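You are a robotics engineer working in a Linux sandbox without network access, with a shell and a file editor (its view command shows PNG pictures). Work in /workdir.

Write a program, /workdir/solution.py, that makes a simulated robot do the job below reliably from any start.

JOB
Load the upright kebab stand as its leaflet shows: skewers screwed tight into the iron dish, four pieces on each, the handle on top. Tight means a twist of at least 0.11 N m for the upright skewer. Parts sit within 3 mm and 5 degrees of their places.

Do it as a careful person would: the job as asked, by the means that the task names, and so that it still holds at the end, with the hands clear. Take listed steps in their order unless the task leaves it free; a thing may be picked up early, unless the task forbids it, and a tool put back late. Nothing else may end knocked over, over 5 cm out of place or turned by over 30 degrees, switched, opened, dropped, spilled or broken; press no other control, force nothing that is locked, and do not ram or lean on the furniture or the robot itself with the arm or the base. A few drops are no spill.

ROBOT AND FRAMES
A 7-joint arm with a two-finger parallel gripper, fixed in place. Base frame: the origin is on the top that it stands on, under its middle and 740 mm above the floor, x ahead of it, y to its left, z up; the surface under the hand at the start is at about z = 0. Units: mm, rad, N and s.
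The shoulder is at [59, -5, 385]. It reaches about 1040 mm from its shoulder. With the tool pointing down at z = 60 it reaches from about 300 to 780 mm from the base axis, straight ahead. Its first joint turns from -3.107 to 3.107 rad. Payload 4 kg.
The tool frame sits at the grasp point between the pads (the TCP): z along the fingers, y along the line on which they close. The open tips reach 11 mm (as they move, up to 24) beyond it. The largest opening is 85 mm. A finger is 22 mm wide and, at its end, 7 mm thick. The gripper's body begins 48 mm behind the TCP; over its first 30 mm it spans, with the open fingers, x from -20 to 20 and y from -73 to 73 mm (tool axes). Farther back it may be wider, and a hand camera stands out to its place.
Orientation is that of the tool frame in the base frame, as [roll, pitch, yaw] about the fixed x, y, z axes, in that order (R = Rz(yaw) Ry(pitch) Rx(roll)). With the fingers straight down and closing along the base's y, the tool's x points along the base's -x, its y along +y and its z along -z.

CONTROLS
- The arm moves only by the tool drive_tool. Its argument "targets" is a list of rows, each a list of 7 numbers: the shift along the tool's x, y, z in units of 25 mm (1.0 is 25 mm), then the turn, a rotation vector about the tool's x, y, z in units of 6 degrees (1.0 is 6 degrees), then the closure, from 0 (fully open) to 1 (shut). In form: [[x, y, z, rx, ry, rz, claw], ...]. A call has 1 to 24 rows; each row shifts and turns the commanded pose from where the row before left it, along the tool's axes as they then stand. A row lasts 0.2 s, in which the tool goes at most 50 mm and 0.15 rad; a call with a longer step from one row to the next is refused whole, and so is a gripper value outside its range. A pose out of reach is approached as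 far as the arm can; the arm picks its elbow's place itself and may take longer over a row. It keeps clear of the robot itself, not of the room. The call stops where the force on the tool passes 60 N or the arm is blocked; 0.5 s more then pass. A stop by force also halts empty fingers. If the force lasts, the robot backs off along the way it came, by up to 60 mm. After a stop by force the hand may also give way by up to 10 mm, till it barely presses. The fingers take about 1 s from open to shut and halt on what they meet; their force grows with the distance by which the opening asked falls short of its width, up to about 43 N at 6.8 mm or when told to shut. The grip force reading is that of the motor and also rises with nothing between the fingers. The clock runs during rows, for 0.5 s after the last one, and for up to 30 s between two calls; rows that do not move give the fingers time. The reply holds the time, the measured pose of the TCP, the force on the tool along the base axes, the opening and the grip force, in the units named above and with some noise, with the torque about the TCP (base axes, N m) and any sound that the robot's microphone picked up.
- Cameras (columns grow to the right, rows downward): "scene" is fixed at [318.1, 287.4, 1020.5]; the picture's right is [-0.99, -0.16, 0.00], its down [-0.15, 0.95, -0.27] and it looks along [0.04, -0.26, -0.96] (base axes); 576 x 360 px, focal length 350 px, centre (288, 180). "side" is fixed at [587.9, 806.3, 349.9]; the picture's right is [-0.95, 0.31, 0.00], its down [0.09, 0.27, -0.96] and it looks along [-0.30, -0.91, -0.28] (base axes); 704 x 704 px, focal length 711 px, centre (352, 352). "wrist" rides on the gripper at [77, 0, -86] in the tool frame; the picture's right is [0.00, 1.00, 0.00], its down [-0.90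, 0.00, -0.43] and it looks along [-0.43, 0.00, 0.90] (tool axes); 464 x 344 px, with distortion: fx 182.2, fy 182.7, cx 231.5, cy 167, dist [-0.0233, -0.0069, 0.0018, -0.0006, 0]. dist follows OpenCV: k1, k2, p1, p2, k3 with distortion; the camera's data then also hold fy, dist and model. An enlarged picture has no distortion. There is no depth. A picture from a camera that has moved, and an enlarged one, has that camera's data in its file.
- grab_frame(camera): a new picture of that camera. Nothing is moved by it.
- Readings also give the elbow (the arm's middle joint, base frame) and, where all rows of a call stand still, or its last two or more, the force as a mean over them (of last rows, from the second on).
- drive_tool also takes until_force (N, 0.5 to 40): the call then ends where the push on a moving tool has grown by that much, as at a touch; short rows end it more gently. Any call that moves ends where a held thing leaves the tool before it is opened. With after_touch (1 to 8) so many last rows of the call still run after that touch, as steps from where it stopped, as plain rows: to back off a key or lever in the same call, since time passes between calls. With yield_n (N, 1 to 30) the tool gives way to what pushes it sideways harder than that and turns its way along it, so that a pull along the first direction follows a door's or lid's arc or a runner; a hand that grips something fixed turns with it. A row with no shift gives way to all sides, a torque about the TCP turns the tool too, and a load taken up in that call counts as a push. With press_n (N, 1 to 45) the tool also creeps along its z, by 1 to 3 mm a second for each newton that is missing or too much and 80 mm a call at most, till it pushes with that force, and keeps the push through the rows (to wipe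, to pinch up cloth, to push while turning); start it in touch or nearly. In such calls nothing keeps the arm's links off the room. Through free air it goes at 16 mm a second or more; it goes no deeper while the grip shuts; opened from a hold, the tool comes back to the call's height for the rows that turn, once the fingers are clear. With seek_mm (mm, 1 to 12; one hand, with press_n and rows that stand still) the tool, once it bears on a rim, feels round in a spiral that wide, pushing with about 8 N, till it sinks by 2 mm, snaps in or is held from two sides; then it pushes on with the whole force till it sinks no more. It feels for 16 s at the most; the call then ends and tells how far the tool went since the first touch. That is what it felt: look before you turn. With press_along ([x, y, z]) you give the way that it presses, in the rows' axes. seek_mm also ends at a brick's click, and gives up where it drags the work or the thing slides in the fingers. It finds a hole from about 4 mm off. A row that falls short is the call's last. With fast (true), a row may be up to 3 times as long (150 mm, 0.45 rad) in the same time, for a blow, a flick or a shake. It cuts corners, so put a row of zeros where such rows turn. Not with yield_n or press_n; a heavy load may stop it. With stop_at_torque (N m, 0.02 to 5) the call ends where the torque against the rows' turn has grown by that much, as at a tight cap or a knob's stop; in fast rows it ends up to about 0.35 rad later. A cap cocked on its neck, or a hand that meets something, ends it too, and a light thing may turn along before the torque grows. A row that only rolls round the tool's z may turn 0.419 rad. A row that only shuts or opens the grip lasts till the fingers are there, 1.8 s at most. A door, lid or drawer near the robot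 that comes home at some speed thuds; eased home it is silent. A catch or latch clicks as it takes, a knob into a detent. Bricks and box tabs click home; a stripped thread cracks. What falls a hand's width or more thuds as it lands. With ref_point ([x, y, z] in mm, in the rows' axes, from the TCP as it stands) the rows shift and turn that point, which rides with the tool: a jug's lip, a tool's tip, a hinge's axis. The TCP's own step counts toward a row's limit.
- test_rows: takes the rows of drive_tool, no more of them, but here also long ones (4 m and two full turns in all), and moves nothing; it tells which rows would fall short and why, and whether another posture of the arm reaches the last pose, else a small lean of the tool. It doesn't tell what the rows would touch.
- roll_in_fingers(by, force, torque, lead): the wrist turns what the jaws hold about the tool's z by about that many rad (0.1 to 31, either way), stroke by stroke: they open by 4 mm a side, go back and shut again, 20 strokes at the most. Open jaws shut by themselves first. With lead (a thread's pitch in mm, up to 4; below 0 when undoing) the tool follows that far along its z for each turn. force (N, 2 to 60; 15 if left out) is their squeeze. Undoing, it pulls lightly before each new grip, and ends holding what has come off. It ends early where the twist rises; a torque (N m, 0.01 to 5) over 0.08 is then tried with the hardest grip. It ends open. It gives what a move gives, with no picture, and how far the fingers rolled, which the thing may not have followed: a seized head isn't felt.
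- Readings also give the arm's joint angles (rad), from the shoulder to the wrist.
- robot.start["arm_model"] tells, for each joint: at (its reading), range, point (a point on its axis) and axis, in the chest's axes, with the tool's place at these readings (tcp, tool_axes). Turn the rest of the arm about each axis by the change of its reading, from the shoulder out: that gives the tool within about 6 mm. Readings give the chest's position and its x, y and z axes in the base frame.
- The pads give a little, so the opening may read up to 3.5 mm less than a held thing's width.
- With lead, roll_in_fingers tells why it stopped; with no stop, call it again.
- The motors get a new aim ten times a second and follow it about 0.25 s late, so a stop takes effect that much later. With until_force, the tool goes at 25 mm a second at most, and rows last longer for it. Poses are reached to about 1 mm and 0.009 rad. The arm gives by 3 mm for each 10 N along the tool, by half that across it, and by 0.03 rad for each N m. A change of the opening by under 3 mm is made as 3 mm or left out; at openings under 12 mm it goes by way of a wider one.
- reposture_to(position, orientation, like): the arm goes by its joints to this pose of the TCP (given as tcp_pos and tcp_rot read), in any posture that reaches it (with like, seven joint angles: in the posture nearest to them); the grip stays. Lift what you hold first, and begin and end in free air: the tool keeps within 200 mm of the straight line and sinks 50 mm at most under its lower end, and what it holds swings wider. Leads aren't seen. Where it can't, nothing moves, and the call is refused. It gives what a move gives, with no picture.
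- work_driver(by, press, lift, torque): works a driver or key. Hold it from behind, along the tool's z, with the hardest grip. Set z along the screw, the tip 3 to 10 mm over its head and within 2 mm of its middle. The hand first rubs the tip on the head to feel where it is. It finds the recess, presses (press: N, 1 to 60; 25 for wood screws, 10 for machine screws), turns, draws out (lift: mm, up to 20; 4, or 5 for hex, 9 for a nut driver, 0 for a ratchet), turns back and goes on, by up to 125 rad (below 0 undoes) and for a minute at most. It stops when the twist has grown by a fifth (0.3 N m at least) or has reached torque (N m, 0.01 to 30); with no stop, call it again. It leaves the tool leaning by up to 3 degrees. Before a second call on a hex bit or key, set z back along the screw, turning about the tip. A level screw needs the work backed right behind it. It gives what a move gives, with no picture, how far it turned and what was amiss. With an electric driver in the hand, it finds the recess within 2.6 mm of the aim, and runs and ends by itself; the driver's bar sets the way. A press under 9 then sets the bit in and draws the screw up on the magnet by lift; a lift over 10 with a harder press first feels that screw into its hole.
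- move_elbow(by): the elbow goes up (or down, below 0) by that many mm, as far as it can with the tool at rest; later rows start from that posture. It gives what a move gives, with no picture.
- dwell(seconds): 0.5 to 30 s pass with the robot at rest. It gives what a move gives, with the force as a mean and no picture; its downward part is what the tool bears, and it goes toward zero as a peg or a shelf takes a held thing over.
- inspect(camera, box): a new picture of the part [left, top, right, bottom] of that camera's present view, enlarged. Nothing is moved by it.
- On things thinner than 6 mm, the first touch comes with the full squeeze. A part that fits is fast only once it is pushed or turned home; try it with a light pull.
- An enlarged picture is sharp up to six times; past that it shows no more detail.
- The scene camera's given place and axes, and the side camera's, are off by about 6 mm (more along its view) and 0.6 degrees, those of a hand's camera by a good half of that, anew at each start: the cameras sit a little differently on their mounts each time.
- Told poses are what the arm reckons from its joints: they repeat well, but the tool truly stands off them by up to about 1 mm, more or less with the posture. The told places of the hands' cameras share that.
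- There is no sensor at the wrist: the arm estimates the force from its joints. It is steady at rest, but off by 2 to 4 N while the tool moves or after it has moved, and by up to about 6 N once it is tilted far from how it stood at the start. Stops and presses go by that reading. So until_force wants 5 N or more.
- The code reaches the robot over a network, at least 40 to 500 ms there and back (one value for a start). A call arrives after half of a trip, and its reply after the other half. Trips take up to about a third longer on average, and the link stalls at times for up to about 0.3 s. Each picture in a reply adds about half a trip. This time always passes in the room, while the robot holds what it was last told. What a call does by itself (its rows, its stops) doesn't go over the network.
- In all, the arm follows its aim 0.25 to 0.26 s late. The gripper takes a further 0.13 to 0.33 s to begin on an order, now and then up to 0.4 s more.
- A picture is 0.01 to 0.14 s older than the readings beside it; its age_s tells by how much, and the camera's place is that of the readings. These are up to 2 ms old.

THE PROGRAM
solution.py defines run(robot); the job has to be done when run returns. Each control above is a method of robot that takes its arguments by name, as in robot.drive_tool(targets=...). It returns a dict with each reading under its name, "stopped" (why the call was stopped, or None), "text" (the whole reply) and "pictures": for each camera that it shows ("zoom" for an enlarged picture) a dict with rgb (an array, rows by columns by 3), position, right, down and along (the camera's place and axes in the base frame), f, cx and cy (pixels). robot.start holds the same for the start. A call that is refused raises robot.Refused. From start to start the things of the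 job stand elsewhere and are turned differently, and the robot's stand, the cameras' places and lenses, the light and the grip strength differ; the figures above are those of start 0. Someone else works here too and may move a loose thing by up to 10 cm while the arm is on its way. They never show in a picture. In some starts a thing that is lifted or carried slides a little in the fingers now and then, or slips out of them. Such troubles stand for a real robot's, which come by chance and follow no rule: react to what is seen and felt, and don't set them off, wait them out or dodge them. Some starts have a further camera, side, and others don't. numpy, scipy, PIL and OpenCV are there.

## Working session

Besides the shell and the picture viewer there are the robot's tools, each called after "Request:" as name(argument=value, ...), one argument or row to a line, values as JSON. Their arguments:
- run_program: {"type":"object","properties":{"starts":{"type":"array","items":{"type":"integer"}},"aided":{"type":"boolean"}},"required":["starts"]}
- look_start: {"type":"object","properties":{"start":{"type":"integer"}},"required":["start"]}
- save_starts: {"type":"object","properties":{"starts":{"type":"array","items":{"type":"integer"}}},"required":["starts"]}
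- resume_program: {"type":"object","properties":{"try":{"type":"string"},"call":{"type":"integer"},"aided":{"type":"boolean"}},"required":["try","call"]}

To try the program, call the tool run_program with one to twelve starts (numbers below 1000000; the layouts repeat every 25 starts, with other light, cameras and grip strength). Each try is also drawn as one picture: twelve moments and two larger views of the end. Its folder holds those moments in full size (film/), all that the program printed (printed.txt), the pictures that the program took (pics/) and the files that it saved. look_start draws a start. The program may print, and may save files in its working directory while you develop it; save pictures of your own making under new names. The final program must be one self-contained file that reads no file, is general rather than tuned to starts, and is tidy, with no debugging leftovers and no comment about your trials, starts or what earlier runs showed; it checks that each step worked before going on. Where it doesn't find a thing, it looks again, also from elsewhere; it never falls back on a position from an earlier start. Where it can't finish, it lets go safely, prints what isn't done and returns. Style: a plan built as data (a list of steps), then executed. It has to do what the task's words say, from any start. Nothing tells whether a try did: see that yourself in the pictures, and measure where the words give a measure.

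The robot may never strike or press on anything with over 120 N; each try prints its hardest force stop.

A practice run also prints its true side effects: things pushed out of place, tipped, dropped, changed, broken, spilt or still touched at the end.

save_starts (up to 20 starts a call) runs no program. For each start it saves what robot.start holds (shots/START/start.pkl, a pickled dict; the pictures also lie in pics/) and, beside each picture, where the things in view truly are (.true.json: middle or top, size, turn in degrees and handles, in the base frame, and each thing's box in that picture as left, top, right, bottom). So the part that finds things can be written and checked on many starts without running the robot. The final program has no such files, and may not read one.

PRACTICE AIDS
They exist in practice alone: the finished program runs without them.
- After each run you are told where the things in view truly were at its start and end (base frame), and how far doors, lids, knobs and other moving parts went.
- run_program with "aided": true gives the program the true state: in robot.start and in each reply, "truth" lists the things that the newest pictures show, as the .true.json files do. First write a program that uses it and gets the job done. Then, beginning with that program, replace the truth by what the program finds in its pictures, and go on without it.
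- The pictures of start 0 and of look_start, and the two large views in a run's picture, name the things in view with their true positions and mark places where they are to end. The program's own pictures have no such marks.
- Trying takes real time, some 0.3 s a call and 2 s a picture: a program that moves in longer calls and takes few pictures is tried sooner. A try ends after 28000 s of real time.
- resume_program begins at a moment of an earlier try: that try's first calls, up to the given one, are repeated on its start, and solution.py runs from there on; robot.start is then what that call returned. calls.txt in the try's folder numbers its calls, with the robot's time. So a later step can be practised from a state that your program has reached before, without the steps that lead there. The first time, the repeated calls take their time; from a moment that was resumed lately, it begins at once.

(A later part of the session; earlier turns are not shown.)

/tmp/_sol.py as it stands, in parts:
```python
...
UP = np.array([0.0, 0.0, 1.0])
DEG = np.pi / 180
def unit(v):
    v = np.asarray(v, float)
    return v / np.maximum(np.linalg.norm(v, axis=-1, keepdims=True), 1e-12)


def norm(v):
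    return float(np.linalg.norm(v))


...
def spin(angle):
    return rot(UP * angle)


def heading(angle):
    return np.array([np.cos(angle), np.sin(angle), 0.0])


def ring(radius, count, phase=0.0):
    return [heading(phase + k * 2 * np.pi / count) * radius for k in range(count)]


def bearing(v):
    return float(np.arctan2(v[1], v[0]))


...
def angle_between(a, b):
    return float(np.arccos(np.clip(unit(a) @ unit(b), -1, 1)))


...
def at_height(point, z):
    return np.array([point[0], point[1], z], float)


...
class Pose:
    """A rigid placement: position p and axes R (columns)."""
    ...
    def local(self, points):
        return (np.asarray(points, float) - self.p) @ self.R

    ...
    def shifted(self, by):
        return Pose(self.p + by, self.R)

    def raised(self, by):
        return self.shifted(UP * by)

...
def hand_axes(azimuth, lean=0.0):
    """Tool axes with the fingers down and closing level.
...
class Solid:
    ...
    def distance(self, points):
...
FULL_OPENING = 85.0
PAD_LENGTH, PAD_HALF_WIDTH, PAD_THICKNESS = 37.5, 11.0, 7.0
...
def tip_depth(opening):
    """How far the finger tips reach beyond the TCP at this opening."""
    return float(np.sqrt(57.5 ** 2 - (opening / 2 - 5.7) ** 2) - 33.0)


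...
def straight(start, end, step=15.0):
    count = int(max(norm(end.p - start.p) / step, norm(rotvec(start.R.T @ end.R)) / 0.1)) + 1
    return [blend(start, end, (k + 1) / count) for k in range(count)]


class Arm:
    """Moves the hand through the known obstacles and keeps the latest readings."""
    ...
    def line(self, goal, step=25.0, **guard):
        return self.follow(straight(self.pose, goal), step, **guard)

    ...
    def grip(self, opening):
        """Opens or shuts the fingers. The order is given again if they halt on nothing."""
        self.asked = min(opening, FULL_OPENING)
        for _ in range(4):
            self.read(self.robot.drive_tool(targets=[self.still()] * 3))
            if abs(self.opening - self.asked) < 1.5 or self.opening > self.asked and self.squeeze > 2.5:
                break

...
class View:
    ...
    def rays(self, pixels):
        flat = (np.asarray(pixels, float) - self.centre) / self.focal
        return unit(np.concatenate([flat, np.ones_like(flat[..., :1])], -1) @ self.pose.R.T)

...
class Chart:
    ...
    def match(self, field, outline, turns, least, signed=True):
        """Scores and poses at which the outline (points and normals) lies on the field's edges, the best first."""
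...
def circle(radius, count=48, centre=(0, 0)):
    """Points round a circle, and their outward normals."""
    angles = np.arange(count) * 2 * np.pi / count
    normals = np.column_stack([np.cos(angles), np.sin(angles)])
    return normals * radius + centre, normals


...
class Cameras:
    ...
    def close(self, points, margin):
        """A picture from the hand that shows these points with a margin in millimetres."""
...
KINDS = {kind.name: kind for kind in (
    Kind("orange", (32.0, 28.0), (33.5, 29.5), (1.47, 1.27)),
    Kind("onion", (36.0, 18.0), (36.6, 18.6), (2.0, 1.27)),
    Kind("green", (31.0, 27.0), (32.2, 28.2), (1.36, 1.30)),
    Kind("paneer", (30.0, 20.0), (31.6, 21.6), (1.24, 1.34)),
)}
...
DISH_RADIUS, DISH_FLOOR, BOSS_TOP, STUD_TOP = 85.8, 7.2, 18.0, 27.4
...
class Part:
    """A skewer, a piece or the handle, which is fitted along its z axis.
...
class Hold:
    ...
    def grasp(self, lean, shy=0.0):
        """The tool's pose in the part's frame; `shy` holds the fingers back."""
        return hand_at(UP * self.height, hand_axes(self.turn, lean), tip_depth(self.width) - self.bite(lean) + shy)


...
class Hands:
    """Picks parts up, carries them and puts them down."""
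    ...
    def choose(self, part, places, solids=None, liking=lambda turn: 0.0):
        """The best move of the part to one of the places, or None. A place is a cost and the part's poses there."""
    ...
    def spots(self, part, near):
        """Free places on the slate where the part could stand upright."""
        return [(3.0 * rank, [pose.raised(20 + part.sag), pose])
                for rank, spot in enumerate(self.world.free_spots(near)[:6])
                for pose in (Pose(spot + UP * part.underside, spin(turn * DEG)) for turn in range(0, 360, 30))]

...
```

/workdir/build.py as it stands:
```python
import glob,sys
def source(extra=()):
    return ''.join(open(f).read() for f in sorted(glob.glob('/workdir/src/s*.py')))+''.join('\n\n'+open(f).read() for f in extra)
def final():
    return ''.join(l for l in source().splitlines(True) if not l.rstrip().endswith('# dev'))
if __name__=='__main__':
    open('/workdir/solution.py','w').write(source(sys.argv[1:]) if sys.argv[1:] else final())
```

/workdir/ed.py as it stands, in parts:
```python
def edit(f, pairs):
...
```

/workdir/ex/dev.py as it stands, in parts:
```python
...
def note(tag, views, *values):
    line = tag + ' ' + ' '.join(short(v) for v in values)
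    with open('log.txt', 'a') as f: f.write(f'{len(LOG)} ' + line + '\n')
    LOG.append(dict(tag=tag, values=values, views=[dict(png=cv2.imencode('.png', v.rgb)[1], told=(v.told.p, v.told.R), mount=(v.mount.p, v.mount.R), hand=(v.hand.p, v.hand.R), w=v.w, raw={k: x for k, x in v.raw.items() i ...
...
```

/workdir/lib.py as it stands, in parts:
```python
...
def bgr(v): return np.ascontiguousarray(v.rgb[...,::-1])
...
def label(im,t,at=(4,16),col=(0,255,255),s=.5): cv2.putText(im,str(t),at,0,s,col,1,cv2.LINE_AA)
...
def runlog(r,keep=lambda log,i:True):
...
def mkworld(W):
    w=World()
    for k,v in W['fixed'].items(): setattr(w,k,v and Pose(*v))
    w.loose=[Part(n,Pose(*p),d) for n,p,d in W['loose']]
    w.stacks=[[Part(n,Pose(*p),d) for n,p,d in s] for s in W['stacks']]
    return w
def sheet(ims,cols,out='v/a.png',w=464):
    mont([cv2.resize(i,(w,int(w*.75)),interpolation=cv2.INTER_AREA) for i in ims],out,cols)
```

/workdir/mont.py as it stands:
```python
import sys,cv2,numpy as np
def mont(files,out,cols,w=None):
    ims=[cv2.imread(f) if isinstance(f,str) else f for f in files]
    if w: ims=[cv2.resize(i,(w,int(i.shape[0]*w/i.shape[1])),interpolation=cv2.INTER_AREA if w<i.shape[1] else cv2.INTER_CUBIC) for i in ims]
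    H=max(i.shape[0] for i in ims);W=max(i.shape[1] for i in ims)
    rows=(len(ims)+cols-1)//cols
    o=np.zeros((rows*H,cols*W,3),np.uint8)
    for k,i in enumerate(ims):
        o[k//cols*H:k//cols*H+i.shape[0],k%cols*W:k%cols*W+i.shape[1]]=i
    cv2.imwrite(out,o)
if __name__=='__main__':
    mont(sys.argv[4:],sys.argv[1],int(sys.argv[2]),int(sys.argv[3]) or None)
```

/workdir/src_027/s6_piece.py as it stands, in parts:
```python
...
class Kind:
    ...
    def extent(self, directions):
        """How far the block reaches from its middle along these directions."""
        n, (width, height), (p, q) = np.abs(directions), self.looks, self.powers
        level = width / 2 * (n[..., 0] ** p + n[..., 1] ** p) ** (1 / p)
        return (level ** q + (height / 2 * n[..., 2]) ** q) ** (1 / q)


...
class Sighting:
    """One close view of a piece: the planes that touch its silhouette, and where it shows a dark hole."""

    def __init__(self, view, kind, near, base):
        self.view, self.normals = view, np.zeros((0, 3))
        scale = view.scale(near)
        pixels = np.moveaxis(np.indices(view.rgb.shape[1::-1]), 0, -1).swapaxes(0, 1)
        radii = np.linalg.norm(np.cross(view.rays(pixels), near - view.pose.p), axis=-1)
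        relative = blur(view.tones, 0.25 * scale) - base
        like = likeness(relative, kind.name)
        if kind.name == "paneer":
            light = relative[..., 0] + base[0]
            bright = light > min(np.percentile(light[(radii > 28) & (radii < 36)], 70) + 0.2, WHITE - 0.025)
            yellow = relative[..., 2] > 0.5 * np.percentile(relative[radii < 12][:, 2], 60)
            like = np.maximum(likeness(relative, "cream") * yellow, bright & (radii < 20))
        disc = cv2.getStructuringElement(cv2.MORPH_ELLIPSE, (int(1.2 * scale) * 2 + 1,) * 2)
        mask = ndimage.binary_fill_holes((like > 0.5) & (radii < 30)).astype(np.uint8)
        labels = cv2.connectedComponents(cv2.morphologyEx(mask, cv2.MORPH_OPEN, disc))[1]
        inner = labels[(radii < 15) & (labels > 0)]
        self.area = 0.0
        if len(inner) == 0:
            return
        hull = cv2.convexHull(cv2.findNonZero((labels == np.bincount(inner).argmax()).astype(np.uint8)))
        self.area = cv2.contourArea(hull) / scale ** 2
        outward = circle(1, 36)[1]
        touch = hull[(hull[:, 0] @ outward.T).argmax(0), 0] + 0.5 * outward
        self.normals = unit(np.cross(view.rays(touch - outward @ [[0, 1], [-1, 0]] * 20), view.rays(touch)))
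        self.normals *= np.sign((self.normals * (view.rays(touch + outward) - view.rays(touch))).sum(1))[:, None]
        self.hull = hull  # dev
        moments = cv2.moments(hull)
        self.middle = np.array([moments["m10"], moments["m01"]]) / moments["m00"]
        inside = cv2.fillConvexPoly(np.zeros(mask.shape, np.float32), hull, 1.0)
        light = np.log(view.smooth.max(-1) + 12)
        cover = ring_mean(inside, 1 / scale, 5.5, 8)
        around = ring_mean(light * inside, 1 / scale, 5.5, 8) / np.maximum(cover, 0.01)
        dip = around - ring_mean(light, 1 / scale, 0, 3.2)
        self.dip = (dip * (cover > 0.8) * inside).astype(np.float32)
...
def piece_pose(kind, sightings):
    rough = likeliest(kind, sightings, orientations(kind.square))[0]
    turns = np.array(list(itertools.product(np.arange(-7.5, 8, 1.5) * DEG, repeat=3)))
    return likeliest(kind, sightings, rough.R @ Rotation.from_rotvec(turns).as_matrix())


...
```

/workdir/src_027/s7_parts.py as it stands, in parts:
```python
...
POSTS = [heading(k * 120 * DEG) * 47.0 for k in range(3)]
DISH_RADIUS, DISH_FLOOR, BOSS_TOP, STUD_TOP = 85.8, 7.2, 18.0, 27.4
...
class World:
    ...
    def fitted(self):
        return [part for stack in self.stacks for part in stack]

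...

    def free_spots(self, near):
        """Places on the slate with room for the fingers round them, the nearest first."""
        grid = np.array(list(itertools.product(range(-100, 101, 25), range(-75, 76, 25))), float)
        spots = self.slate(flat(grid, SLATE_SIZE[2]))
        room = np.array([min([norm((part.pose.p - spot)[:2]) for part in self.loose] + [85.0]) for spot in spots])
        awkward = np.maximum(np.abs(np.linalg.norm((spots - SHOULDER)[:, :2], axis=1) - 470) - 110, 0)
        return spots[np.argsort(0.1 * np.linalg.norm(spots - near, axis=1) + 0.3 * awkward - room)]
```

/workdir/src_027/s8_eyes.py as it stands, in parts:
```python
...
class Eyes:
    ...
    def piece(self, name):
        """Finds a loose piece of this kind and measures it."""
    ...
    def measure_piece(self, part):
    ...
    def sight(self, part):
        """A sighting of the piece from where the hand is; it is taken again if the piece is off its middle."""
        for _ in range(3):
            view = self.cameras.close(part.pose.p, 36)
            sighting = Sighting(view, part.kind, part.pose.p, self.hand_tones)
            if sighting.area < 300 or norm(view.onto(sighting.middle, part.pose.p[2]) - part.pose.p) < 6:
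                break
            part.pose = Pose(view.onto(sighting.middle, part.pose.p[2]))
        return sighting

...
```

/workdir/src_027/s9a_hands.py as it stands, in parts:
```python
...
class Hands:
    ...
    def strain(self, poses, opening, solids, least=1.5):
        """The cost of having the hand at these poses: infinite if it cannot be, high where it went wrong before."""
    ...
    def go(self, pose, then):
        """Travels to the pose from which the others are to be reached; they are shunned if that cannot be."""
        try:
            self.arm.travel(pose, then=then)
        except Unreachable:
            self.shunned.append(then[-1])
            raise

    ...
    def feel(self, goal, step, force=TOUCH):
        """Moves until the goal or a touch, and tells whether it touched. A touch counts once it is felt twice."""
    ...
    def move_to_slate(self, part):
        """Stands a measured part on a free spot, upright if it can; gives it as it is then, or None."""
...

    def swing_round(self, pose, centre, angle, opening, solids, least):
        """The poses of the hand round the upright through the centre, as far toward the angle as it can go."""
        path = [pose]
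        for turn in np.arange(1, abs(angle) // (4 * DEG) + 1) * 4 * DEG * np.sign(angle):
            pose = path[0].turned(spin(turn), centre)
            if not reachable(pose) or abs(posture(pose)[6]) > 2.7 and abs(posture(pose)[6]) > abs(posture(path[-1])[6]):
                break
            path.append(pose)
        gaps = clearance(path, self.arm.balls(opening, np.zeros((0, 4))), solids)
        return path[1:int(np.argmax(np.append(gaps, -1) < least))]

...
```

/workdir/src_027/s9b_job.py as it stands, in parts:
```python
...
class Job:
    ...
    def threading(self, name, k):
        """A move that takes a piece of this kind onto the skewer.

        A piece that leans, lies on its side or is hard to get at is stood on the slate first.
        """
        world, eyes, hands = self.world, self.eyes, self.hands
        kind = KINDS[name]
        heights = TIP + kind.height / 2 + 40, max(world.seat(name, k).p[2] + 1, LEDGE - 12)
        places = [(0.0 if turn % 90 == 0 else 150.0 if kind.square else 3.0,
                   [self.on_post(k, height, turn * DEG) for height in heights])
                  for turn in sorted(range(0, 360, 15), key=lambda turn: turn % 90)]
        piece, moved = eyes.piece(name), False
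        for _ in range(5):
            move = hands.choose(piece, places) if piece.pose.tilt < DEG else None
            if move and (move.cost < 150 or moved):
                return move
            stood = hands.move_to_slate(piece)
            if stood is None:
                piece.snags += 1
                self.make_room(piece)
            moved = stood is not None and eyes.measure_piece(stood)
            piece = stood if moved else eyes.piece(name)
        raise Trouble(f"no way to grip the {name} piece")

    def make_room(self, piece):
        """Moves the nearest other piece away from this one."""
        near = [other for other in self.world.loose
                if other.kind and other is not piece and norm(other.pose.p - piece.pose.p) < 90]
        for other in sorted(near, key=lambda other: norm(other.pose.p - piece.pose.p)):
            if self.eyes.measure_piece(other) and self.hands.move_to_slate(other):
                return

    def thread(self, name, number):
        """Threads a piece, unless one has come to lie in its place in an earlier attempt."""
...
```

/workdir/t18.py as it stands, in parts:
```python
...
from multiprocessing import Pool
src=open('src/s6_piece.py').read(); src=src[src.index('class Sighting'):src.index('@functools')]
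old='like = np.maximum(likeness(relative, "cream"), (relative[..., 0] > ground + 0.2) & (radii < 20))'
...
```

View /workdir/v/a.png

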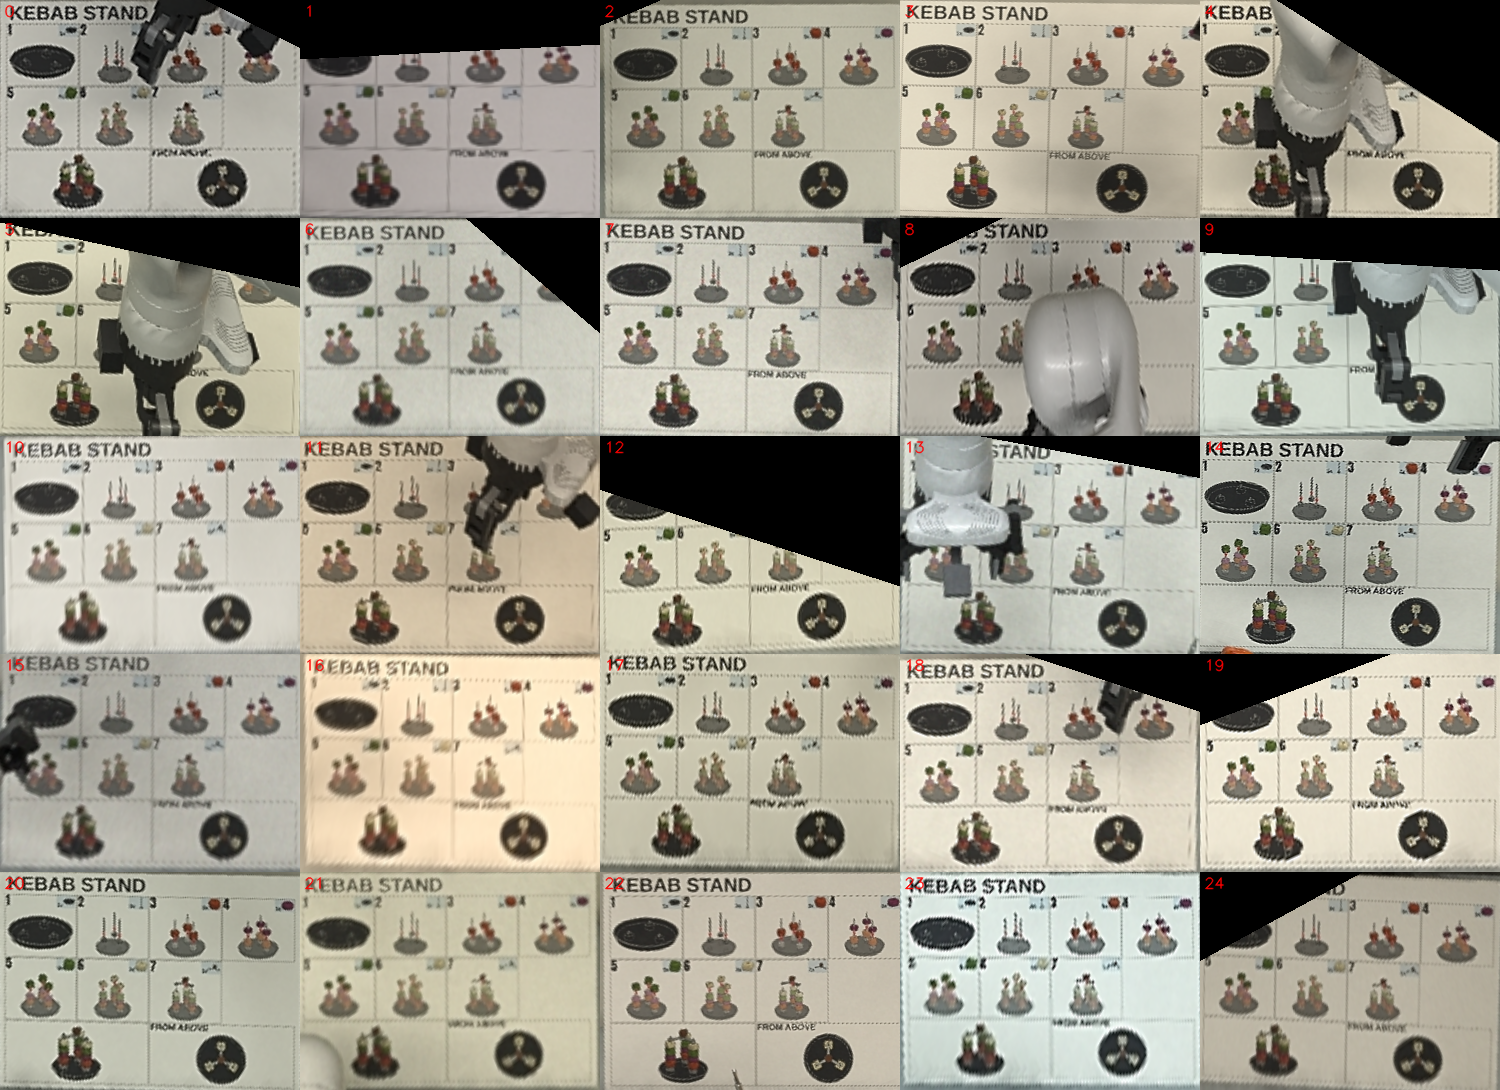

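```bash
cd /workdir; cat ex/butter.py; cat > t31.py <<'E'
import lib
from lib import *
import collections
for r in ('026_start506','026_start521','026_start510','026_start501','026_start504'):
    L=runlog(r,lambda log,i:False); log=L['log']; dish=None
    for i,e in enumerate(log):
        if e['tag']=='choose':
            W=e['values'][-1][0]; w=mkworld(W)
        if e['tag']=='piece' and e['values'][-2] is not None:
            p=w.dish.local(e['values'][-2])
            if norm(p[:2])<100: print(r,i,e['values'][0],p,'r %.0f az %.0f tilt %.0f'%(norm(p[:2]),bearing(p)/DEG,e['values'][-1]),[len(s) for s in w.stacks],'misfit %.2f'%e['values'][2])
E
python t31.py | head -50; grep -c BUTTER runs/026_*/log.txt; grep -h -B8 -A3 "slipped out" runs/025_*/log.txt | cut -c1-150 | head -60
```

```text
_bring = Hands.bring
RNG = []
DROPS = []
def _dropping(self, poses):
    arm, world = self.arm, self.world
    if not RNG: RNG.append(np.random.default_rng(int(abs(arm.robot.start['tcp_pos'][0] * 10) + arm.reply['t'] * 10)))
    rng = RNG[0]
    to_stand = norm((poses[0].p - world.dish.p)[:2]) < 60
    chance = 0.3 if self.part.kind else 0.6 if self.part.name == 'handle' else 0.1
    if to_stand and rng.random() < chance and DROPS.count(self.part.name) < 2:
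        path = arm.way(self.for_part(poses[0]), 20.0, [])
        arm.follow(path[:max(1, len(path) - int(rng.integers(0, min(len(path), 8))))])
        DROPS.append(self.part.name)
        note('DROP', [], self.part.name, self.held_pose().p, world.dish.local(self.held_pose().p))
        asked = arm.asked
        arm.grip(arm.opening + 10); arm.read(arm.robot.dwell(seconds=2)); arm.grip(asked)
        t = arm.robot.grab_frame(camera='scene').get('truth', [])
        note('truth', [], [world.dish.local(x['centre']).round().tolist() for x in t if self.part.name in x['name']].__repr__())
        raise Trouble('x')
    return _bring(self, poses)
Hands.bring = _dropping
026_start506 247 orange [-52.84  19.37  24.  ] r 56 az 160 tilt 89 [1, 1, 2] misfit 0.32
026_start506 263 orange [ -0.45 -10.29  22.84] r 10 az -93 tilt 2 [2, 1, 2] misfit 0.97
026_start506 264 orange [ -0.52 -10.22  23.15] r 10 az -93 tilt 3 [2, 1, 2] misfit 1.00
026_start506 267 orange [ -0.42 -10.1   22.34] r 10 az -92 tilt 3 [2, 1, 2] misfit 0.29
026_start506 270 orange [ -0.53 -10.26  23.15] r 10 az -93 tilt 3 [2, 1, 2] misfit 0.97
026_start506 273 orange [ -0.5  -10.05  21.84] r 10 az -93 tilt 3 [2, 1, 2] misfit 0.28
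026_start506 276 orange [ -0.48 -10.08  23.15] r 10 az -93 tilt 3 [2, 1, 2] misfit 0.99
026_start506 279 orange [ -0.44 -10.    22.31] r 10 az -93 tilt 3 [2, 1, 2] misfit 0.28
026_start506 282 orange [ -0.5  -10.06  22.42] r 10 az -93 tilt 2 [2, 1, 2] misfit 0.34
026_start506 285 orange [ -0.42 -10.08  22.29] r 10 az -92 tilt 2 [2, 1, 2] misfit 0.31
026_start506 288 orange [ -0.63 -10.22  22.57] r 10 az -94 tilt 3 [2, 1, 2] misfit 1.00
026_start506 291 orange [-0.42 -9.97 22.55] r 10 az -92 tilt 2 [2, 1, 2] misfit 0.29
026_start506 294 orange [ -0.44 -10.08  21.86] r 10 az -93 tilt 3 [2, 1, 2] misfit 0.30
026_start506 297 orange [ -0.61 -10.16  22.7 ] r 10 az -93 tilt 1 [2, 1, 2] misfit 0.99
026_start506 300 orange [-0.54 -9.85 22.03] r 10 az -93 tilt 3 [2, 1, 2] misfit 0.30
026_start506 303 orange [ -0.47 -10.12  22.45] r 10 az -93 tilt 3 [2, 1, 2] misfit 0.98
026_start506 306 orange [-0.4  -9.99 22.63] r 10 az -92 tilt 3 [2, 1, 2] misfit 0.28
026_start506 309 orange [-0.39 -9.9  22.82] r 10 az -92 tilt 3 [2, 1, 2] misfit 0.27
026_start506 312 orange [-0.46 -9.94 22.3 ] r 10 az -93 tilt 3 [2, 1, 2] misfit 0.28
026_start506 315 orange [ -0.43 -10.13  22.33] r 10 az -92 tilt 3 [2, 1, 2] misfit 0.29
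026_start506 318 orange [ -0.69 -10.06  23.34] r 10 az -94 tilt 3 [2, 1, 2] misfit 0.95
026_start506 321 orange [ -0.54 -10.07  22.13] r 10 az -93 tilt 3 [2, 1, 2] misfit 0.27
026_start506 324 orange [ -0.61 -10.09  22.83] r 10 az -93 tilt 1 [2, 1, 2] misfit 1.00
026_start506 327 orange [-0.5  -9.89 22.62] r 10 az -93 tilt 2 [2, 1, 2] misfit 0.28
026_start506 330 orange [-0.61 -9.97 22.34] r 10 az -94 tilt 3 [2, 1, 2] misfit 0.30
026_start506 333 orange [ -0.47 -10.11  22.84] r 10 az -93 tilt 1 [2, 1, 2] misfit 1.00
026_start506 336 orange [ -0.46 -10.02  22.28] r 10 az -93 tilt 3 [2, 1, 2] misfit 0.30
026_start506 339 orange [ -0.55 -10.21  22.48] r 10 az -93 tilt 1 [2, 1, 2] misfit 1.03
026_start506 342 orange [ -0.52 -10.01  22.68] r 10 az -93 tilt 2 [2, 1, 2] misfit 0.30
026_start506 345 orange [ -0.41 -10.11  22.33] r 10 az -92 tilt 3 [2, 1, 2] misfit 0.28
026_start506 348 orange [ -0.54 -10.16  23.35] r 10 az -93 tilt 1 [2, 1, 2] misfit 1.00
026_start506 351 orange [-0.42 -9.94 23.2 ] r 10 az -92 tilt 3 [2, 1, 2] misfit 0.29
026_start506 354 orange [-0.52 -9.95 22.32] r 10 az -93 tilt 3 [2, 1, 2] misfit 0.30
026_start506 357 orange [-0.4  -9.95 22.32] r 10 az -92 tilt 3 [2, 1, 2] misfit 0.29
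026_start506 360 orange [-0.39 -9.95 22.72] r 10 az -92 tilt 3 [2, 1, 2] misfit 0.27
026_start506 363 orange [ -0.53 -10.06  22.81] r 10 az -93 tilt 3 [2, 1, 2] misfit 0.29
026_start506 366 orange [-0.43 -9.87 22.28] r 10 az -93 tilt 3 [2, 1, 2] misfit 0.28
026_start506 369 orange [-0.55 -9.99 22.26] r 10 az -93 tilt 3 [2, 1, 2] misfit 0.29
026_start521 226 green [ 23.39 -59.33  22.33] r 64 az -68 tilt 90 [3, 4, 4] misfit 0.15
026_start521 288 paneer [-5.34 -2.12 20.77] r 6 az -158 tilt 91 [4, 5, 5] misfit 0.13
026_start521 292 paneer [-4.97 -2.43 21.07] r 6 az -154 tilt 93 [4, 5, 5] misfit 0.41
026_start521 296 paneer [-5.47 -2.65 21.09] r 6 az -154 tilt 90 [4, 5, 5] misfit 0.13
026_start521 300 paneer [-5.16 -2.42 21.42] r 6 az -155 tilt 93 [4, 5, 5] misfit 0.41
026_start521 304 paneer [-5.56 -2.49 20.83] r 6 az -156 tilt 90 [4, 5, 5] misfit 0.16
026_start521 308 paneer [-5.21 -2.54 21.38] r 6 az -154 tilt 93 [4, 5, 5] misfit 0.42
026_start521 311 paneer [-5.42 -2.5  21.5 ] r 6 az -155 tilt 90 [4, 5, 5] misfit 0.14
026_start521 315 paneer [-5.1  -2.3  21.52] r 6 az -156 tilt 85 [4, 5, 5] misfit 0.49
026_start521 319 paneer [-5.48 -2.48 21.21] r 6 az -156 tilt 90 [4, 5, 5] misfit 0.19
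026_start521 323 paneer [-5.26 -2.56 21.12] r 6 az -154 tilt 93 [4, 5, 5] misfit 0.40
026_start521 327 paneer [-5.69 -2.13 21.91] r 6 az -159 tilt 87 [4, 5, 5] misfit 0.42
runs/026_start500/log.txt:0
runs/026_start501/log.txt:0
runs/026_start502/log.txt:0
runs/026_start504/log.txt:0
runs/026_start506/log.txt:0
runs/026_start508/log.txt:0
runs/026_start510/log.txt:0
runs/026_start521/log.txt:0
119 thread [0. 0. 0.] False 105.58 [-1.2  0.5  2.4] 31.30
120 release 43.58
121 height orange 1201.24 0.77
122 STEP thread the onion piece on skewer 1 926.10
123 piece onion [1091, 1115, 1114] 0.07 0.93 [280.85 471.81  20.77] 1.50
124 choose onion (5, 0, np.float64(48.0)) 
125 take onion 34.90 4.60 [0.23 0.28 0.14]
126 STOP stopped in row 6: the held thing left the tool; the commanded pose is now the measured one
127 TROUBLE the part has slipped out of the fingers 
128 STEP thread the onion piece on skewer 1 970.60
129 piece onion [1020, 1175, 1080] 0.06 0.93 [278.95 597.32  14.11] 26.94
130 choose onion (15, -18, np.float64(48.0)) 
131 take onion 35.30 5.30 [ 0.49 -0.01 -1.05]
132 piece onion [1101, 1109, 1119] 0.11 0.91 [395.31 449.14  20.73] 1.50
133 choose onion (5, 0, np.float64(48.0)) 
134 take onion 35.30 4.60 [ 0.58 -0.15 -0.4 ]
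135 EXTRA {} ['heard: thud']
136 STOP stopped in row 10: the held thing left the tool; the commanded pose is now the measured one
137 TROUBLE the part has slipped out of the fingers 
138 STEP thread the onion piece on skewer 1 1067.20
139 height onion 0.00 0.00
140 height onion 0.00 0.00
--
115 thread [0. 0. 0.] False 109.86 [ 0.3  1.3 -0.6] 34.80
116 release 15.37
117 height onion 1119.68 1.31
118 STEP thread the onion piece on skewer 2 794.10
119 piece onion [1074, 1088, 1081] 0.05 0.98 [ 323.34 -409.98    9.38] 1.50
120 choose onion (3, 0, np.float64(48.0)) 
121 take onion 34.80 8.00 [-0.15  0.06 -0.65]
122 STOP stopped in row 4: the held thing left the tool; the commanded pose is now the measured one
123 TROUBLE the part has slipped out of the fingers 
124 STEP thread the onion piece on skewer 2 827.90
125 height onion 0.00 0.00
126 height onion 0.00 0.00Exception ignored on flushing sys.stdout:
BrokenPipeError: [Errno 32] Broken pipe
```

```bash
cd /workdir; grep -h "^[0-9]* slip " runs/02[1-6]_*/log.txt | python -c "
import sys,re,collections
n=collections.Counter()
for l in sys.stdin:
    m=re.match(r'\d+ slip (\w+) \[(.*)\] (\S+)',l)
    if not m: continue
    v=[float(x) for x in m[2].split()]; n[m[1]]+=1
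    if sum(x*x for x in v)**.5>1.3 or float(m[3])<.6: print(m[1],v,m[3])
print(n)"; for f in runs/02[1-5]_*/log.txt; do grep -B5 "TROUBLE the part has slipped" $f | grep -E "take|STOP|thud" | cut -c1-70 | sed "s|^|${f:5:12} |"; done; grep -n "slipped\|shifted" runs/027*/printed.txt
```

```text
green [1.5, 0.0, -0.0] 0.81
green [1.75, 0.0, -0.0] 0.86
paneer [2.75, -0.25, -0.01] 0.88
orange [1.75, 0.0, -0.0] 0.91
green [1.5, 0.0, -0.0] 0.80
paneer [1.75, 0.0, -0.0] 0.90
green [3.0, -0.25, -0.0] 0.88
onion [3.5, 0.25, 0.0] 0.85
orange [-9.0, -5.75, -0.02] 0.64
Counter({'orange': 79, 'onion': 75, 'green': 75, 'paneer': 70})
025_start403 125 take onion 34.90 4.60 [0.23 0.28 0.14]
025_start403 126 STOP stopped in row 6: the held thing left the tool; the commanded
025_start403 134 take onion 35.30 4.60 [ 0.58 -0.15 -0.4 ]
025_start403 135 EXTRA {} ['heard: thud']
025_start403 136 STOP stopped in row 10: the held thing left the tool; the commande
025_start407 121 take onion 34.80 8.00 [-0.15  0.06 -0.65]
025_start407 122 STOP stopped in row 4: the held thing left the tool; the commanded
runs/027_start1002/printed.txt:1:thread the onion piece on skewer 2: the part has slipped out of the fingers
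runs/027_start1002/printed.txt:2:thread the green piece on skewer 3: the green piece has shifted in the fingers
runs/027_start1008/printed.txt:1:thread the green piece on skewer 3: the green piece has shifted in the fingers
runs/027_start1008/printed.txt:2:put the handle on: the handle has shifted in the fingers
runs/027_start1021/printed.txt:1:thread the orange piece on skewer 3: the orange piece has shifted in the fingers
```

```bash
cd /workdir; cat > t32.py <<'E'
import lib
from lib import *
lib.note=lambda *a:None; lib.WORLD=lambda w:None
class FakeArm:
    opening=85; load=None; pose=Pose([400,0,300],hand_axes(0))
    balls=Arm.balls
def world(r,level):
    L=runlog(r,lambda log,i:False)
    W=[e['values'][-1][0] for e in L['log'] if e['tag']=='choose']
    ws=[mkworld(x) for x in W]
    return next(w for w in ws if sum(map(len,w.stacks))>=level)
if __name__=='__main__':
  for r,level,name in (('025_start403',7,'onion'),('025_start405',13,'paneer')):
    w=world(r,level); h=Hands(FakeArm(),w,None); print(r,w.dish.p,[len(s) for s in w.stacks])
    for az in (60,180,300):
        row=[]
        for rad in (0,15,25,35,45,55):
            p=w.dish(heading(az*DEG)*rad+UP*(DISH_FLOOR+KINDS[name].height/2)); cell=''
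            for turn in ((0,) if name=='onion' else (0,22,45)):
                part=Part(name,Pose(p,spin(w.dish.yaw+(az+turn)*DEG)))
                m=h.choose(part,h.spots(part,p)); cell+=('%3d/%d'%(m.cost,angle_between(m.grasp.axis,-UP)/DEG) if m else '  -  ')+' '
            row.append(cell)
        print(az,' | '.join(row))
E
time python t32.py
```

```text
025_start403 [324.46 228.3    0.26] [2, 2, 3]
60   -    |   -    |   -    | 159/48  |  33/23  |  17/11 
180   -    |   -    |   -    | 177/42  |  34/23  |  15/11 
300   -    |   -    |   -    | 160/48  |  34/23  |  16/11 
025_start405 [ 225.11 -213.37   -0.15] [4, 5, 4]
60   -     -     -    |   -     -     -    |   -     -     -    |   -     -     -    |   -     -     -    |   -     -   212/42 
180   -     -     -    |   -     -     -    |   -     -     -    | 128/42   -     -    |  31/23  72/42   -    |  16/11 112/23 212/42 
300   -     -     -    |   -     -     -    |   -     -     -    | 127/42   -     -    |  30/23  72/42   -    |  17/11 112/23 211/42 
real	3m47.128s
user	3m46.224s
sys	0m0.116s
```

```bash
cd /workdir; grep -n "DROP\|truth" runs/026_start510/log.txt | cut -c1-200; n=$(grep "DROP" runs/026_start510/log.txt | tail -1 | cut -d' ' -f1); sed -n "$((n+1)),$((n+24))p" runs/026_start510/log.txt | cut -c1-150; cat > t33.py <<E
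from lib import *
L=runlog('026_start510',lambda log,i: $n<i<$n+14 and log[i]['tag']=='piece')
ims=[bgr(v) for e in L['log'] for v in e['views']][:8]
sheet(ims,4,w=320)
E
python t33.py
```

```text
96:95 DROP orange [241.46 267.54 188.56] [-21.08  95.53 188.34]
98:97 truth [[145.0, 255.0, 26.0], [-137.0, 141.0, 14.0], [-45.0, 111.0, 16.0]]
107:106 DROP orange [223.02 151.16 191.67] [-37.63 -21.14 191.45]
109:108 truth [[145.0, 255.0, 26.0], [-53.0, 33.0, 23.0], [-45.0, 111.0, 16.0]]
106 DROP orange [223.02 151.16 191.67] [-37.63 -21.14 191.45]
107 EXTRA {} ['heard: thud']
108 truth [[145.0, 255.0, 26.0], [-53.0, 33.0, 23.0], [-45.0, 111.0, 16.0]]
109 TROUBLE x 
110 STEP thread the orange piece on skewer 1 734.90
111 height orange 0.00 0.00
112 height orange 0.00 0.00
113 height orange 0.00 0.00
114 piece orange [1179, 1196, 1085] 0.37 0.92 [409.33 424.32  27.61] 3.35
115 choose orange (12, 6, np.float64(44.0)) 
116 take orange 30.70 8.00 [-0.65 -0.37 -0.84]
117 stand 0.91 [-0.47  0.33  0.02] 0.01
118 slip orange [-0.5   0.    0.05] 0.93 
119 thread [0. 0. 0.] False 105.68 [ 0.8 -0.8  1.1] 30.70
120 release 54.88
121 height orange 1203.23 1.05
122 STEP square the orange piece on skewer 1 812.90
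123 choose orange (45, 24, np.float64(44.0)) 
124 stand 0.83 [-0.02 -0.19  0.51] -0.28
125 square orange 30.70 7.70 [-0.54 -0.27  1.58]
126 STEP thread the orange piece on skewer 2 828.10
127 piece orange [1016, 1109, 1030] 0.41 0.00 [217.38 282.84  16.37] 91.42
128 choose orange None 
129 choose orange (64, -48, np.float64(44.0)) 
```

View /workdir/v/a.png

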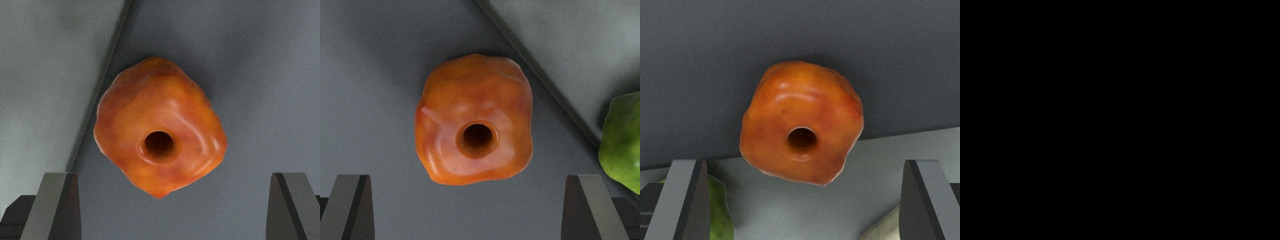

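```bash
cd /workdir; sed -n "130,175p" runs/026_start510/log.txt | grep -v "height\|stand\|slip\|release" | cut -c1-130; cat > t33.py <<E
from lib import *
L=runlog('026_start510',lambda log,i: 145<i<175 and log[i]['tag']=='piece')
ims=[]
for i,e in enumerate(L['log']):
    for v in e['views']: im=bgr(v); label(im,i,s=1,at=(4,30)); ims.append(im)
sheet(ims[:15],5,w=280)
E
python t33.py
```

```text
129 choose orange (64, -48, np.float64(44.0)) 
130 take orange 30.70 8.30 [-0.27  0.13 -0.14]
131 piece orange [1163, 1141, 1249] 0.28 0.85 [218.42 450.52  27.54] 4.24
132 choose orange (0, 0, np.float64(44.0)) 
133 take orange 30.70 7.50 [-0.33  0.28 -0.59]
136 thread [0. 0. 0.] False 105.02 [-1.4  0.3  1.2] 30.70
139 STEP square the orange piece on skewer 2 920.60
140 choose orange (51, 42, np.float64(44.0)) 
142 square orange 30.70 7.80 [ 1.76 -0.44  0.54]
143 STEP thread the orange piece on skewer 3 944.10
144 piece orange [1783, 1602] 2.21 0.00 [213.58 206.13  41.87] 75.39
145 piece orange [1783, 1615] 2.29 0.00 [215.41 207.67  39.91] 76.14
146 piece orange [1624, 1744] 2.16 0.00 [215.19 207.08  40.77] 77.12
147 piece orange [1810, 1629] 2.36 0.00 [215.09 207.9   40.06] 78.26
148 piece orange [1611, 1732] 2.14 0.00 [215.31 207.12  40.62] 77.12
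149 piece orange [1789, 1623] 2.30 0.00 [215.37 207.64  39.98] 78.25
150 piece orange [1611, 1756] 2.18 0.00 [215.23 207.3   40.75] 77.12
151 piece orange [1777, 1616] 2.29 0.00 [215.62 207.84  39.64] 77.12
152 TROUBLE no orange piece could be measured 
153 STEP thread the orange piece on skewer 3 1097.10
154 piece orange [1825, 1615] 2.37 0.00 [215.1  207.58  40.27] 78.26
155 piece orange [1617, 1748] 2.16 0.00 [215.02 207.08  40.89] 77.12
156 piece orange [1794, 1611] 2.29 0.00 [215.31 207.86  40.  ] 76.14
157 piece orange [1810, 1626] 2.35 0.00 [215.39 207.89  40.07] 78.26
158 piece orange [1605, 1744] 2.15 0.00 [215.33 207.18  40.7 ] 77.12
159 piece orange [1812, 1623] 2.37 0.00 [214.92 207.66  40.29] 79.42
160 piece orange [1620, 1745] 2.17 0.00 [215.33 206.83  40.76] 77.12
161 piece orange [1791, 1591] 2.29 0.00 [215.09 207.65  40.08] 78.26
162 TROUBLE no orange piece could be measured 
163 STEP thread the orange piece on skewer 3 1252.70
164 piece orange [1626, 1738] 2.13 0.00 [215.08 207.01  41.16] 77.12
165 piece orange [1812, 1642] 2.36 0.00 [215.15 207.87  40.25] 78.25
166 piece orange [1617, 1738] 2.15 0.00 [215.29 207.1   40.61] 77.12
167 piece orange [1806, 1628] 2.35 0.00 [215.24 207.93  40.08] 78.25
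168 piece orange [1615, 1733] 2.12 0.00 [215.1  206.86  41.13] 77.12
169 piece orange [1818, 1627] 2.36 0.00 [215.41 207.83  40.14] 78.25
170 piece orange [1621, 1747] 2.17 0.00 [215.08 207.25  40.71] 77.12
171 piece orange [1790, 1612] 2.30 0.00 [215.36 207.73  39.97] 78.25
172 TROUBLE no orange piece could be measured 
173 STEP thread the orange piece on skewer 3 1404.00
174 piece orange [1631, 1739] 2.15 0.00 [215.17 206.94  40.97] 77.12
```

View /workdir/v/a.png

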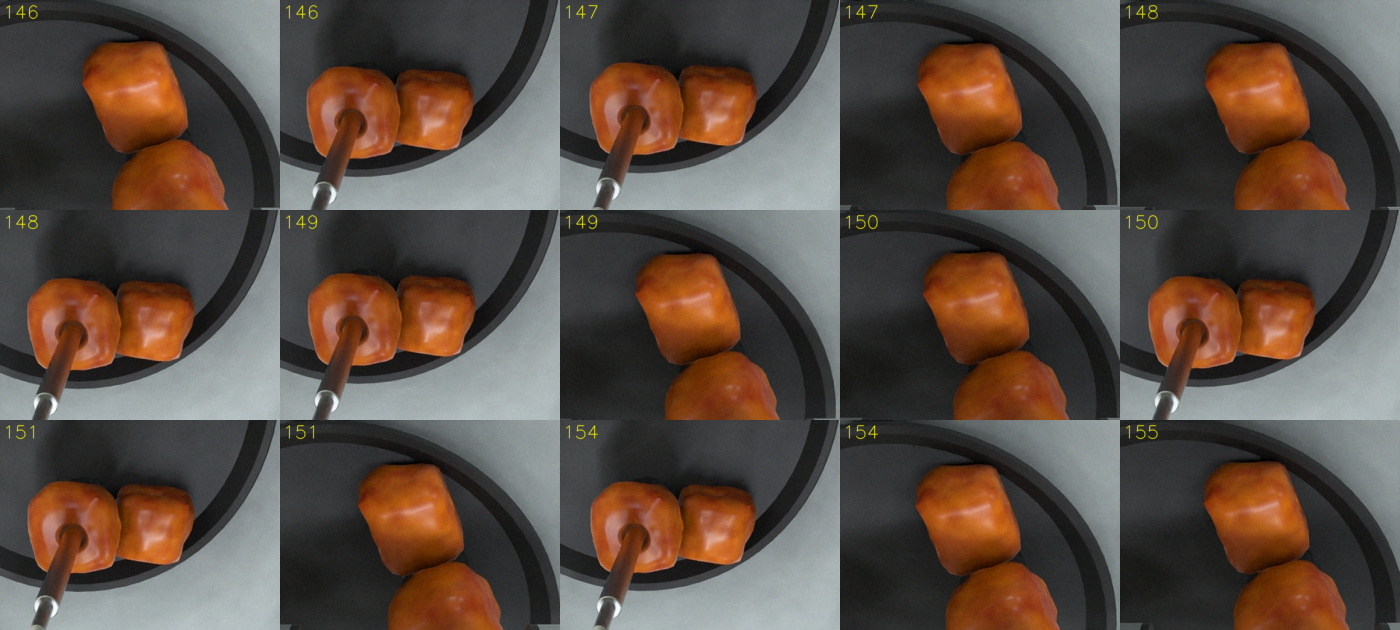

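```bash
cd /workdir; python - <<'E'
from ed import edit
edit('src/s6_piece.py',[
('''    """One close view of a piece: the planes that touch its silhouette, and where it shows a dark hole."""

    def __init__(self, view, kind, near, base):
''','''    """One close view of a piece: the planes that touch its silhouette, and where it shows a dark hole.

    `screens` are the middles of other pieces, which may hide a part of it.
    """

    def __init__(self, view, kind, near, base, screens=()):
'''),
('''        pixels = np.moveaxis(np.indices(view.rgb.shape[1::-1]), 0, -1).swapaxes(0, 1)
        radii = np.linalg.norm(np.cross(view.rays(pixels), near - view.pose.p), axis=-1)
''','''        rays = view.rays(np.moveaxis(np.indices(view.rgb.shape[1::-1]), 0, -1).swapaxes(0, 1))
        radii, *others = (np.linalg.norm(np.cross(rays, point - view.pose.p), axis=-1) for point in (near, *screens))
        open_by = np.min([np.full(radii.shape, np.inf), *others], 0) - 21
'''),
("(like > 0.5) & (radii < 30)).astype","(like > 0.5) & (radii < 30) & (open_by > 0)).astype"),
('''        outward = circle(1, 36)[1]
        touch = hull[(hull[:, 0] @ outward.T).argmax(0), 0] + 0.5 * outward
''','''        outward = circle(1, 36)[1]
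        corners = hull[(hull[:, 0] @ outward.T).argmax(0), 0]
        shown = open_by[corners[:, 1], corners[:, 0]] > 1.5
        outward, touch = outward[shown], (corners + 0.5 * outward)[shown]
'''),
])
edit('src/s8_eyes.py',[
('''        for _ in range(3):
            view = self.cameras.close(part.pose.p, 36)
            sighting = Sighting(view, part.kind, part.pose.p, self.hand_tones)
''','''        threaded = [self.world.dish(other.pose.p) for other in self.world.fitted() if other.kind]
        screens = [point for point in threaded if norm((point - part.pose.p)[:2]) < 90]
        for _ in range(3):
            view = self.cameras.close(part.pose.p, 36)
            sighting = Sighting(view, part.kind, part.pose.p, self.hand_tones, screens)
''')])
edit('src/s7_parts.py',[
('''    def free_spots(self, near):''','''    def clearings(self, piece):
        """Costs and places to which a hemmed-in piece could be drawn: by the rim between two skewers, or aside."""
        middle = piece.pose.p
        if norm((middle - self.dish.p)[:2]) < DISH_RADIUS - 15:
            places = [at_height(self.dish(-unit(at) * 58), middle[2]) for at in POSTS]
            return [(2 * norm(place - middle), place) for place in places]
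        solids, places = self.solids(but=piece), [middle + step for step in ring(45, 8)]
        return [(-3 * min(solid.distance(place + UP * 90) for solid in solids), place) for place in places]

    def free_spots(self, near):''')])
edit('src/s9a_hands.py',[
('''    def swing_round(self''','''    def dragging(self, piece):
        """The tool's poses at the start and the end of a drag, with the shut finger tips on the piece; or None."""
        solids = self.world.solids(but=piece)
        top = piece.pose.p + UP * piece.kind.extent(UP @ piece.pose.R)
        tips = np.array([[x, y, tip_depth(0)] for x in (-PAD_HALF_WIDTH, 0, PAD_HALF_WIDTH)
                         for y in (0, -PAD_THICKNESS, PAD_THICKNESS)])
        best = (np.inf, None)
        for (cost, place), lean, veer, roll in itertools.product(
                sorted(self.world.clearings(piece), key=lambda clearing: clearing[0]),
                (0, 15, 25, 35, 45, 55), (0, -20, 20, -45, 45), range(0, 360, 45)):
            cost += lean + 0.2 * abs(veer)
            if cost < best[0]:
                way = place - piece.pose.p
                axes = hand_axes(bearing(way) + veer * DEG, lean * DEG) @ spin(roll * DEG)
                heights = tips @ axes[2]
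                start = Pose(top - 3 * unit(way) - axes @ tips[heights < heights.min() + 1].mean(0), axes)
                end = start.shifted(way)
                poses = [end.raised(100), end.raised(50), start.raised(10), start, *straight(start, end, 10.0)]
                best = min(best, (cost + self.strain(poses, 0, solids), (start, end)), key=lambda option: option[0])
        note("dragging", [], best[0], best[1] and angle_between(best[1][0].axis, -UP) / DEG, self.world.dish.local(piece.pose.p))  # dev
        return best[1]

    def drag(self, piece):
        """Draws a piece that cannot be gripped out of its corner, pressing it lightly."""
        arm, poses = self.arm, self.dragging(piece)
        if poses is None:
            return
        start, end = poses
        arm.grip(0.0)
        self.go(end.raised(25), [start.raised(10), start, end])
        piece.doubt = 10.0
        if not self.feel(start.raised(10), 4.0):
            self.feel(start.raised(-6), 1.0, 5.0)
            force = arm.force  # dev
            arm.line(arm.pose.raised(-2))
            note("pressed", [], arm.pose.p - start.p, force, arm.force)  # dev
            arm.line(arm.pose.shifted(end.p - start.p), 3.0, until_force=10.0)
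            note("dragged", [], arm.pose.p - end.p, arm.force)  # dev
            piece.pose = piece.pose.shifted(at_height(arm.pose.p - start.p, 0))
            arm.line(arm.pose.raised(12), 6.0)
        arm.line(end.raised(25), 10.0)
        arm.line(end.raised(100))
        arm.grip(FULL_OPENING)

    def swing_round(self''')])
edit('src/s9b_job.py',[
('''                self.make_room(piece)
''','''                self.make_room(piece)
'''),
('''        """Moves the nearest other piece away from this one."""''','''        """Moves the nearest other piece away from this one, or else draws this one aside."""'''),
('''            if self.eyes.measure_piece(other) and self.hands.move_to_slate(other):
                return
''','''            if self.eyes.measure_piece(other) and self.hands.move_to_slate(other):
                return
        self.hands.drag(piece)
''')])
E
cat > t34.py <<'E'
from t32 import *
import t32
out=[]
lib.note=lambda tag,v,*a: out.append(a) if tag=='dragging' else None
for r,level,name in (('025_start403',7,'onion'),('025_start405',13,'paneer')):
    w=world(r,level); h=Hands(FakeArm(),w,None); print(r,w.dish.p,[len(s) for s in w.stacks])
    for az,rad in ((0,0),(0,15),(120,15),(240,15),(30,25),(60,25),(100,20),(180,30),(290,35),(35,58),(205,58)):
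        p=w.dish(heading(az*DEG)*rad+UP*(DISH_FLOOR+KINDS[name].height/2)); t=time.time()
        q=h.dragging(Part(name,Pose(p)))
        print(az,rad,q and ('%.0f lean %.0f'%out[-1][:2],'way',(w.dish.local(q[1].p)-w.dish.local(q[0].p)).round()[:2],'x.z %.2f'%q[0].R[2,0]),'%.1fs'%(time.time()-t))
E
python t34.py
cat > t35.py <<E
from lib import *
L=runlog('026_start510',lambda log,i: 143<i<148 and log[i]['tag']=='piece')
w=mkworld([e['values'][-1][0] for e in L['log'] if e['tag']=='choose'][-1])
scr=[w.dish(o.pose.p) for o in w.fitted() if o.kind]; print(len(scr))
for e in L['log']:
    if e['views']:
        near=e['values'][-2]; near=at_height(near,24)
        for _ in range(2):
            S=[Sighting(v,KINDS['orange'],near,L['tones'],scr) for v in e['views']]
            pose,m=piece_pose(KINDS['orange'],S); near=pose.p
            print([(round(s.area),len(s.normals)) for s in S],w.dish.local(pose.p),pose.tilt/DEG,m)
E
python t35.py
```

```text
025_start403 [324.46 228.3    0.26] [2, 2, 3]
0 0 None 3.6s
0 15 None 3.6s
120 15 None 3.6s
240 15 None 4.0s
30 25 None 3.3s
60 25 ('90 lean 15', 'way', array([17., 29.]), 'x.z -0.00') 0.4s
100 20 None 3.4s
180 30 ('78 lean 15', 'way', array([-28.,  -0.]), 'x.z -0.00') 0.3s
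290 35 ('97 lean 35', 'way', array([ 17., -17.]), 'x.z 0.00') 0.7s
35 58 ('61 lean 0', 'way', array([-19.,  17.]), 'x.z 0.00') 0.2s
205 58 ('95 lean 35', 'way', array([-5., 25.]), 'x.z -0.00') 0.7s
025_start405 [ 225.11 -213.37   -0.15] [4, 5, 4]
0 0 None 2.9s
0 15 None 3.0s
120 15 None 3.2s
240 15 None 2.9s
30 25 None 3.2s
60 25 ('127 lean 55', 'way', array([17., 29.]), 'x.z -0.00') 0.2s
100 20 None 3.0s
180 30 ('90 lean 25', 'way', array([-28.,   0.]), 'x.z 0.00') 0.4s
290 35 ('102 lean 45', 'way', array([ 17., -17.]), 'x.z -0.50') 0.9s
35 58 None 3.0s
205 58 ('115 lean 55', 'way', array([-5., 25.]), 'x.z 0.00') 0.3s
2
[(1001, 29), (1048, 30)] [-52.38  32.17  22.31] 87.41844963171711 0.24927318999974343
[(1007, 29), (1037, 30)] [-52.38  32.17  22.31] 87.41844963171711 0.24927318999974343
[(964, 28), (1061, 30)] [-52.01  31.98  22.01] 92.53777867725344 0.24155053591515993
[(974, 28), (1050, 30)] [-52.01  31.98  22.01] 92.53777867725344 0.24155053591515993
[(1063, 30), (964, 27)] [-52.28  32.06  22.21] 92.50891752553918 0.19848499485163676
[(1050, 30), (974, 27)] [-52.29  32.06  22.22] 92.50891752553918 0.19828274717406008
[(964, 27), (1064, 29)] [-52.17  32.13  22.63] 86.17853399194829 0.20502603876932315
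[(970, 27), (1047, 29)] [-52.17  32.13  22.63] 86.17853399194829 0.20502603876932315
```

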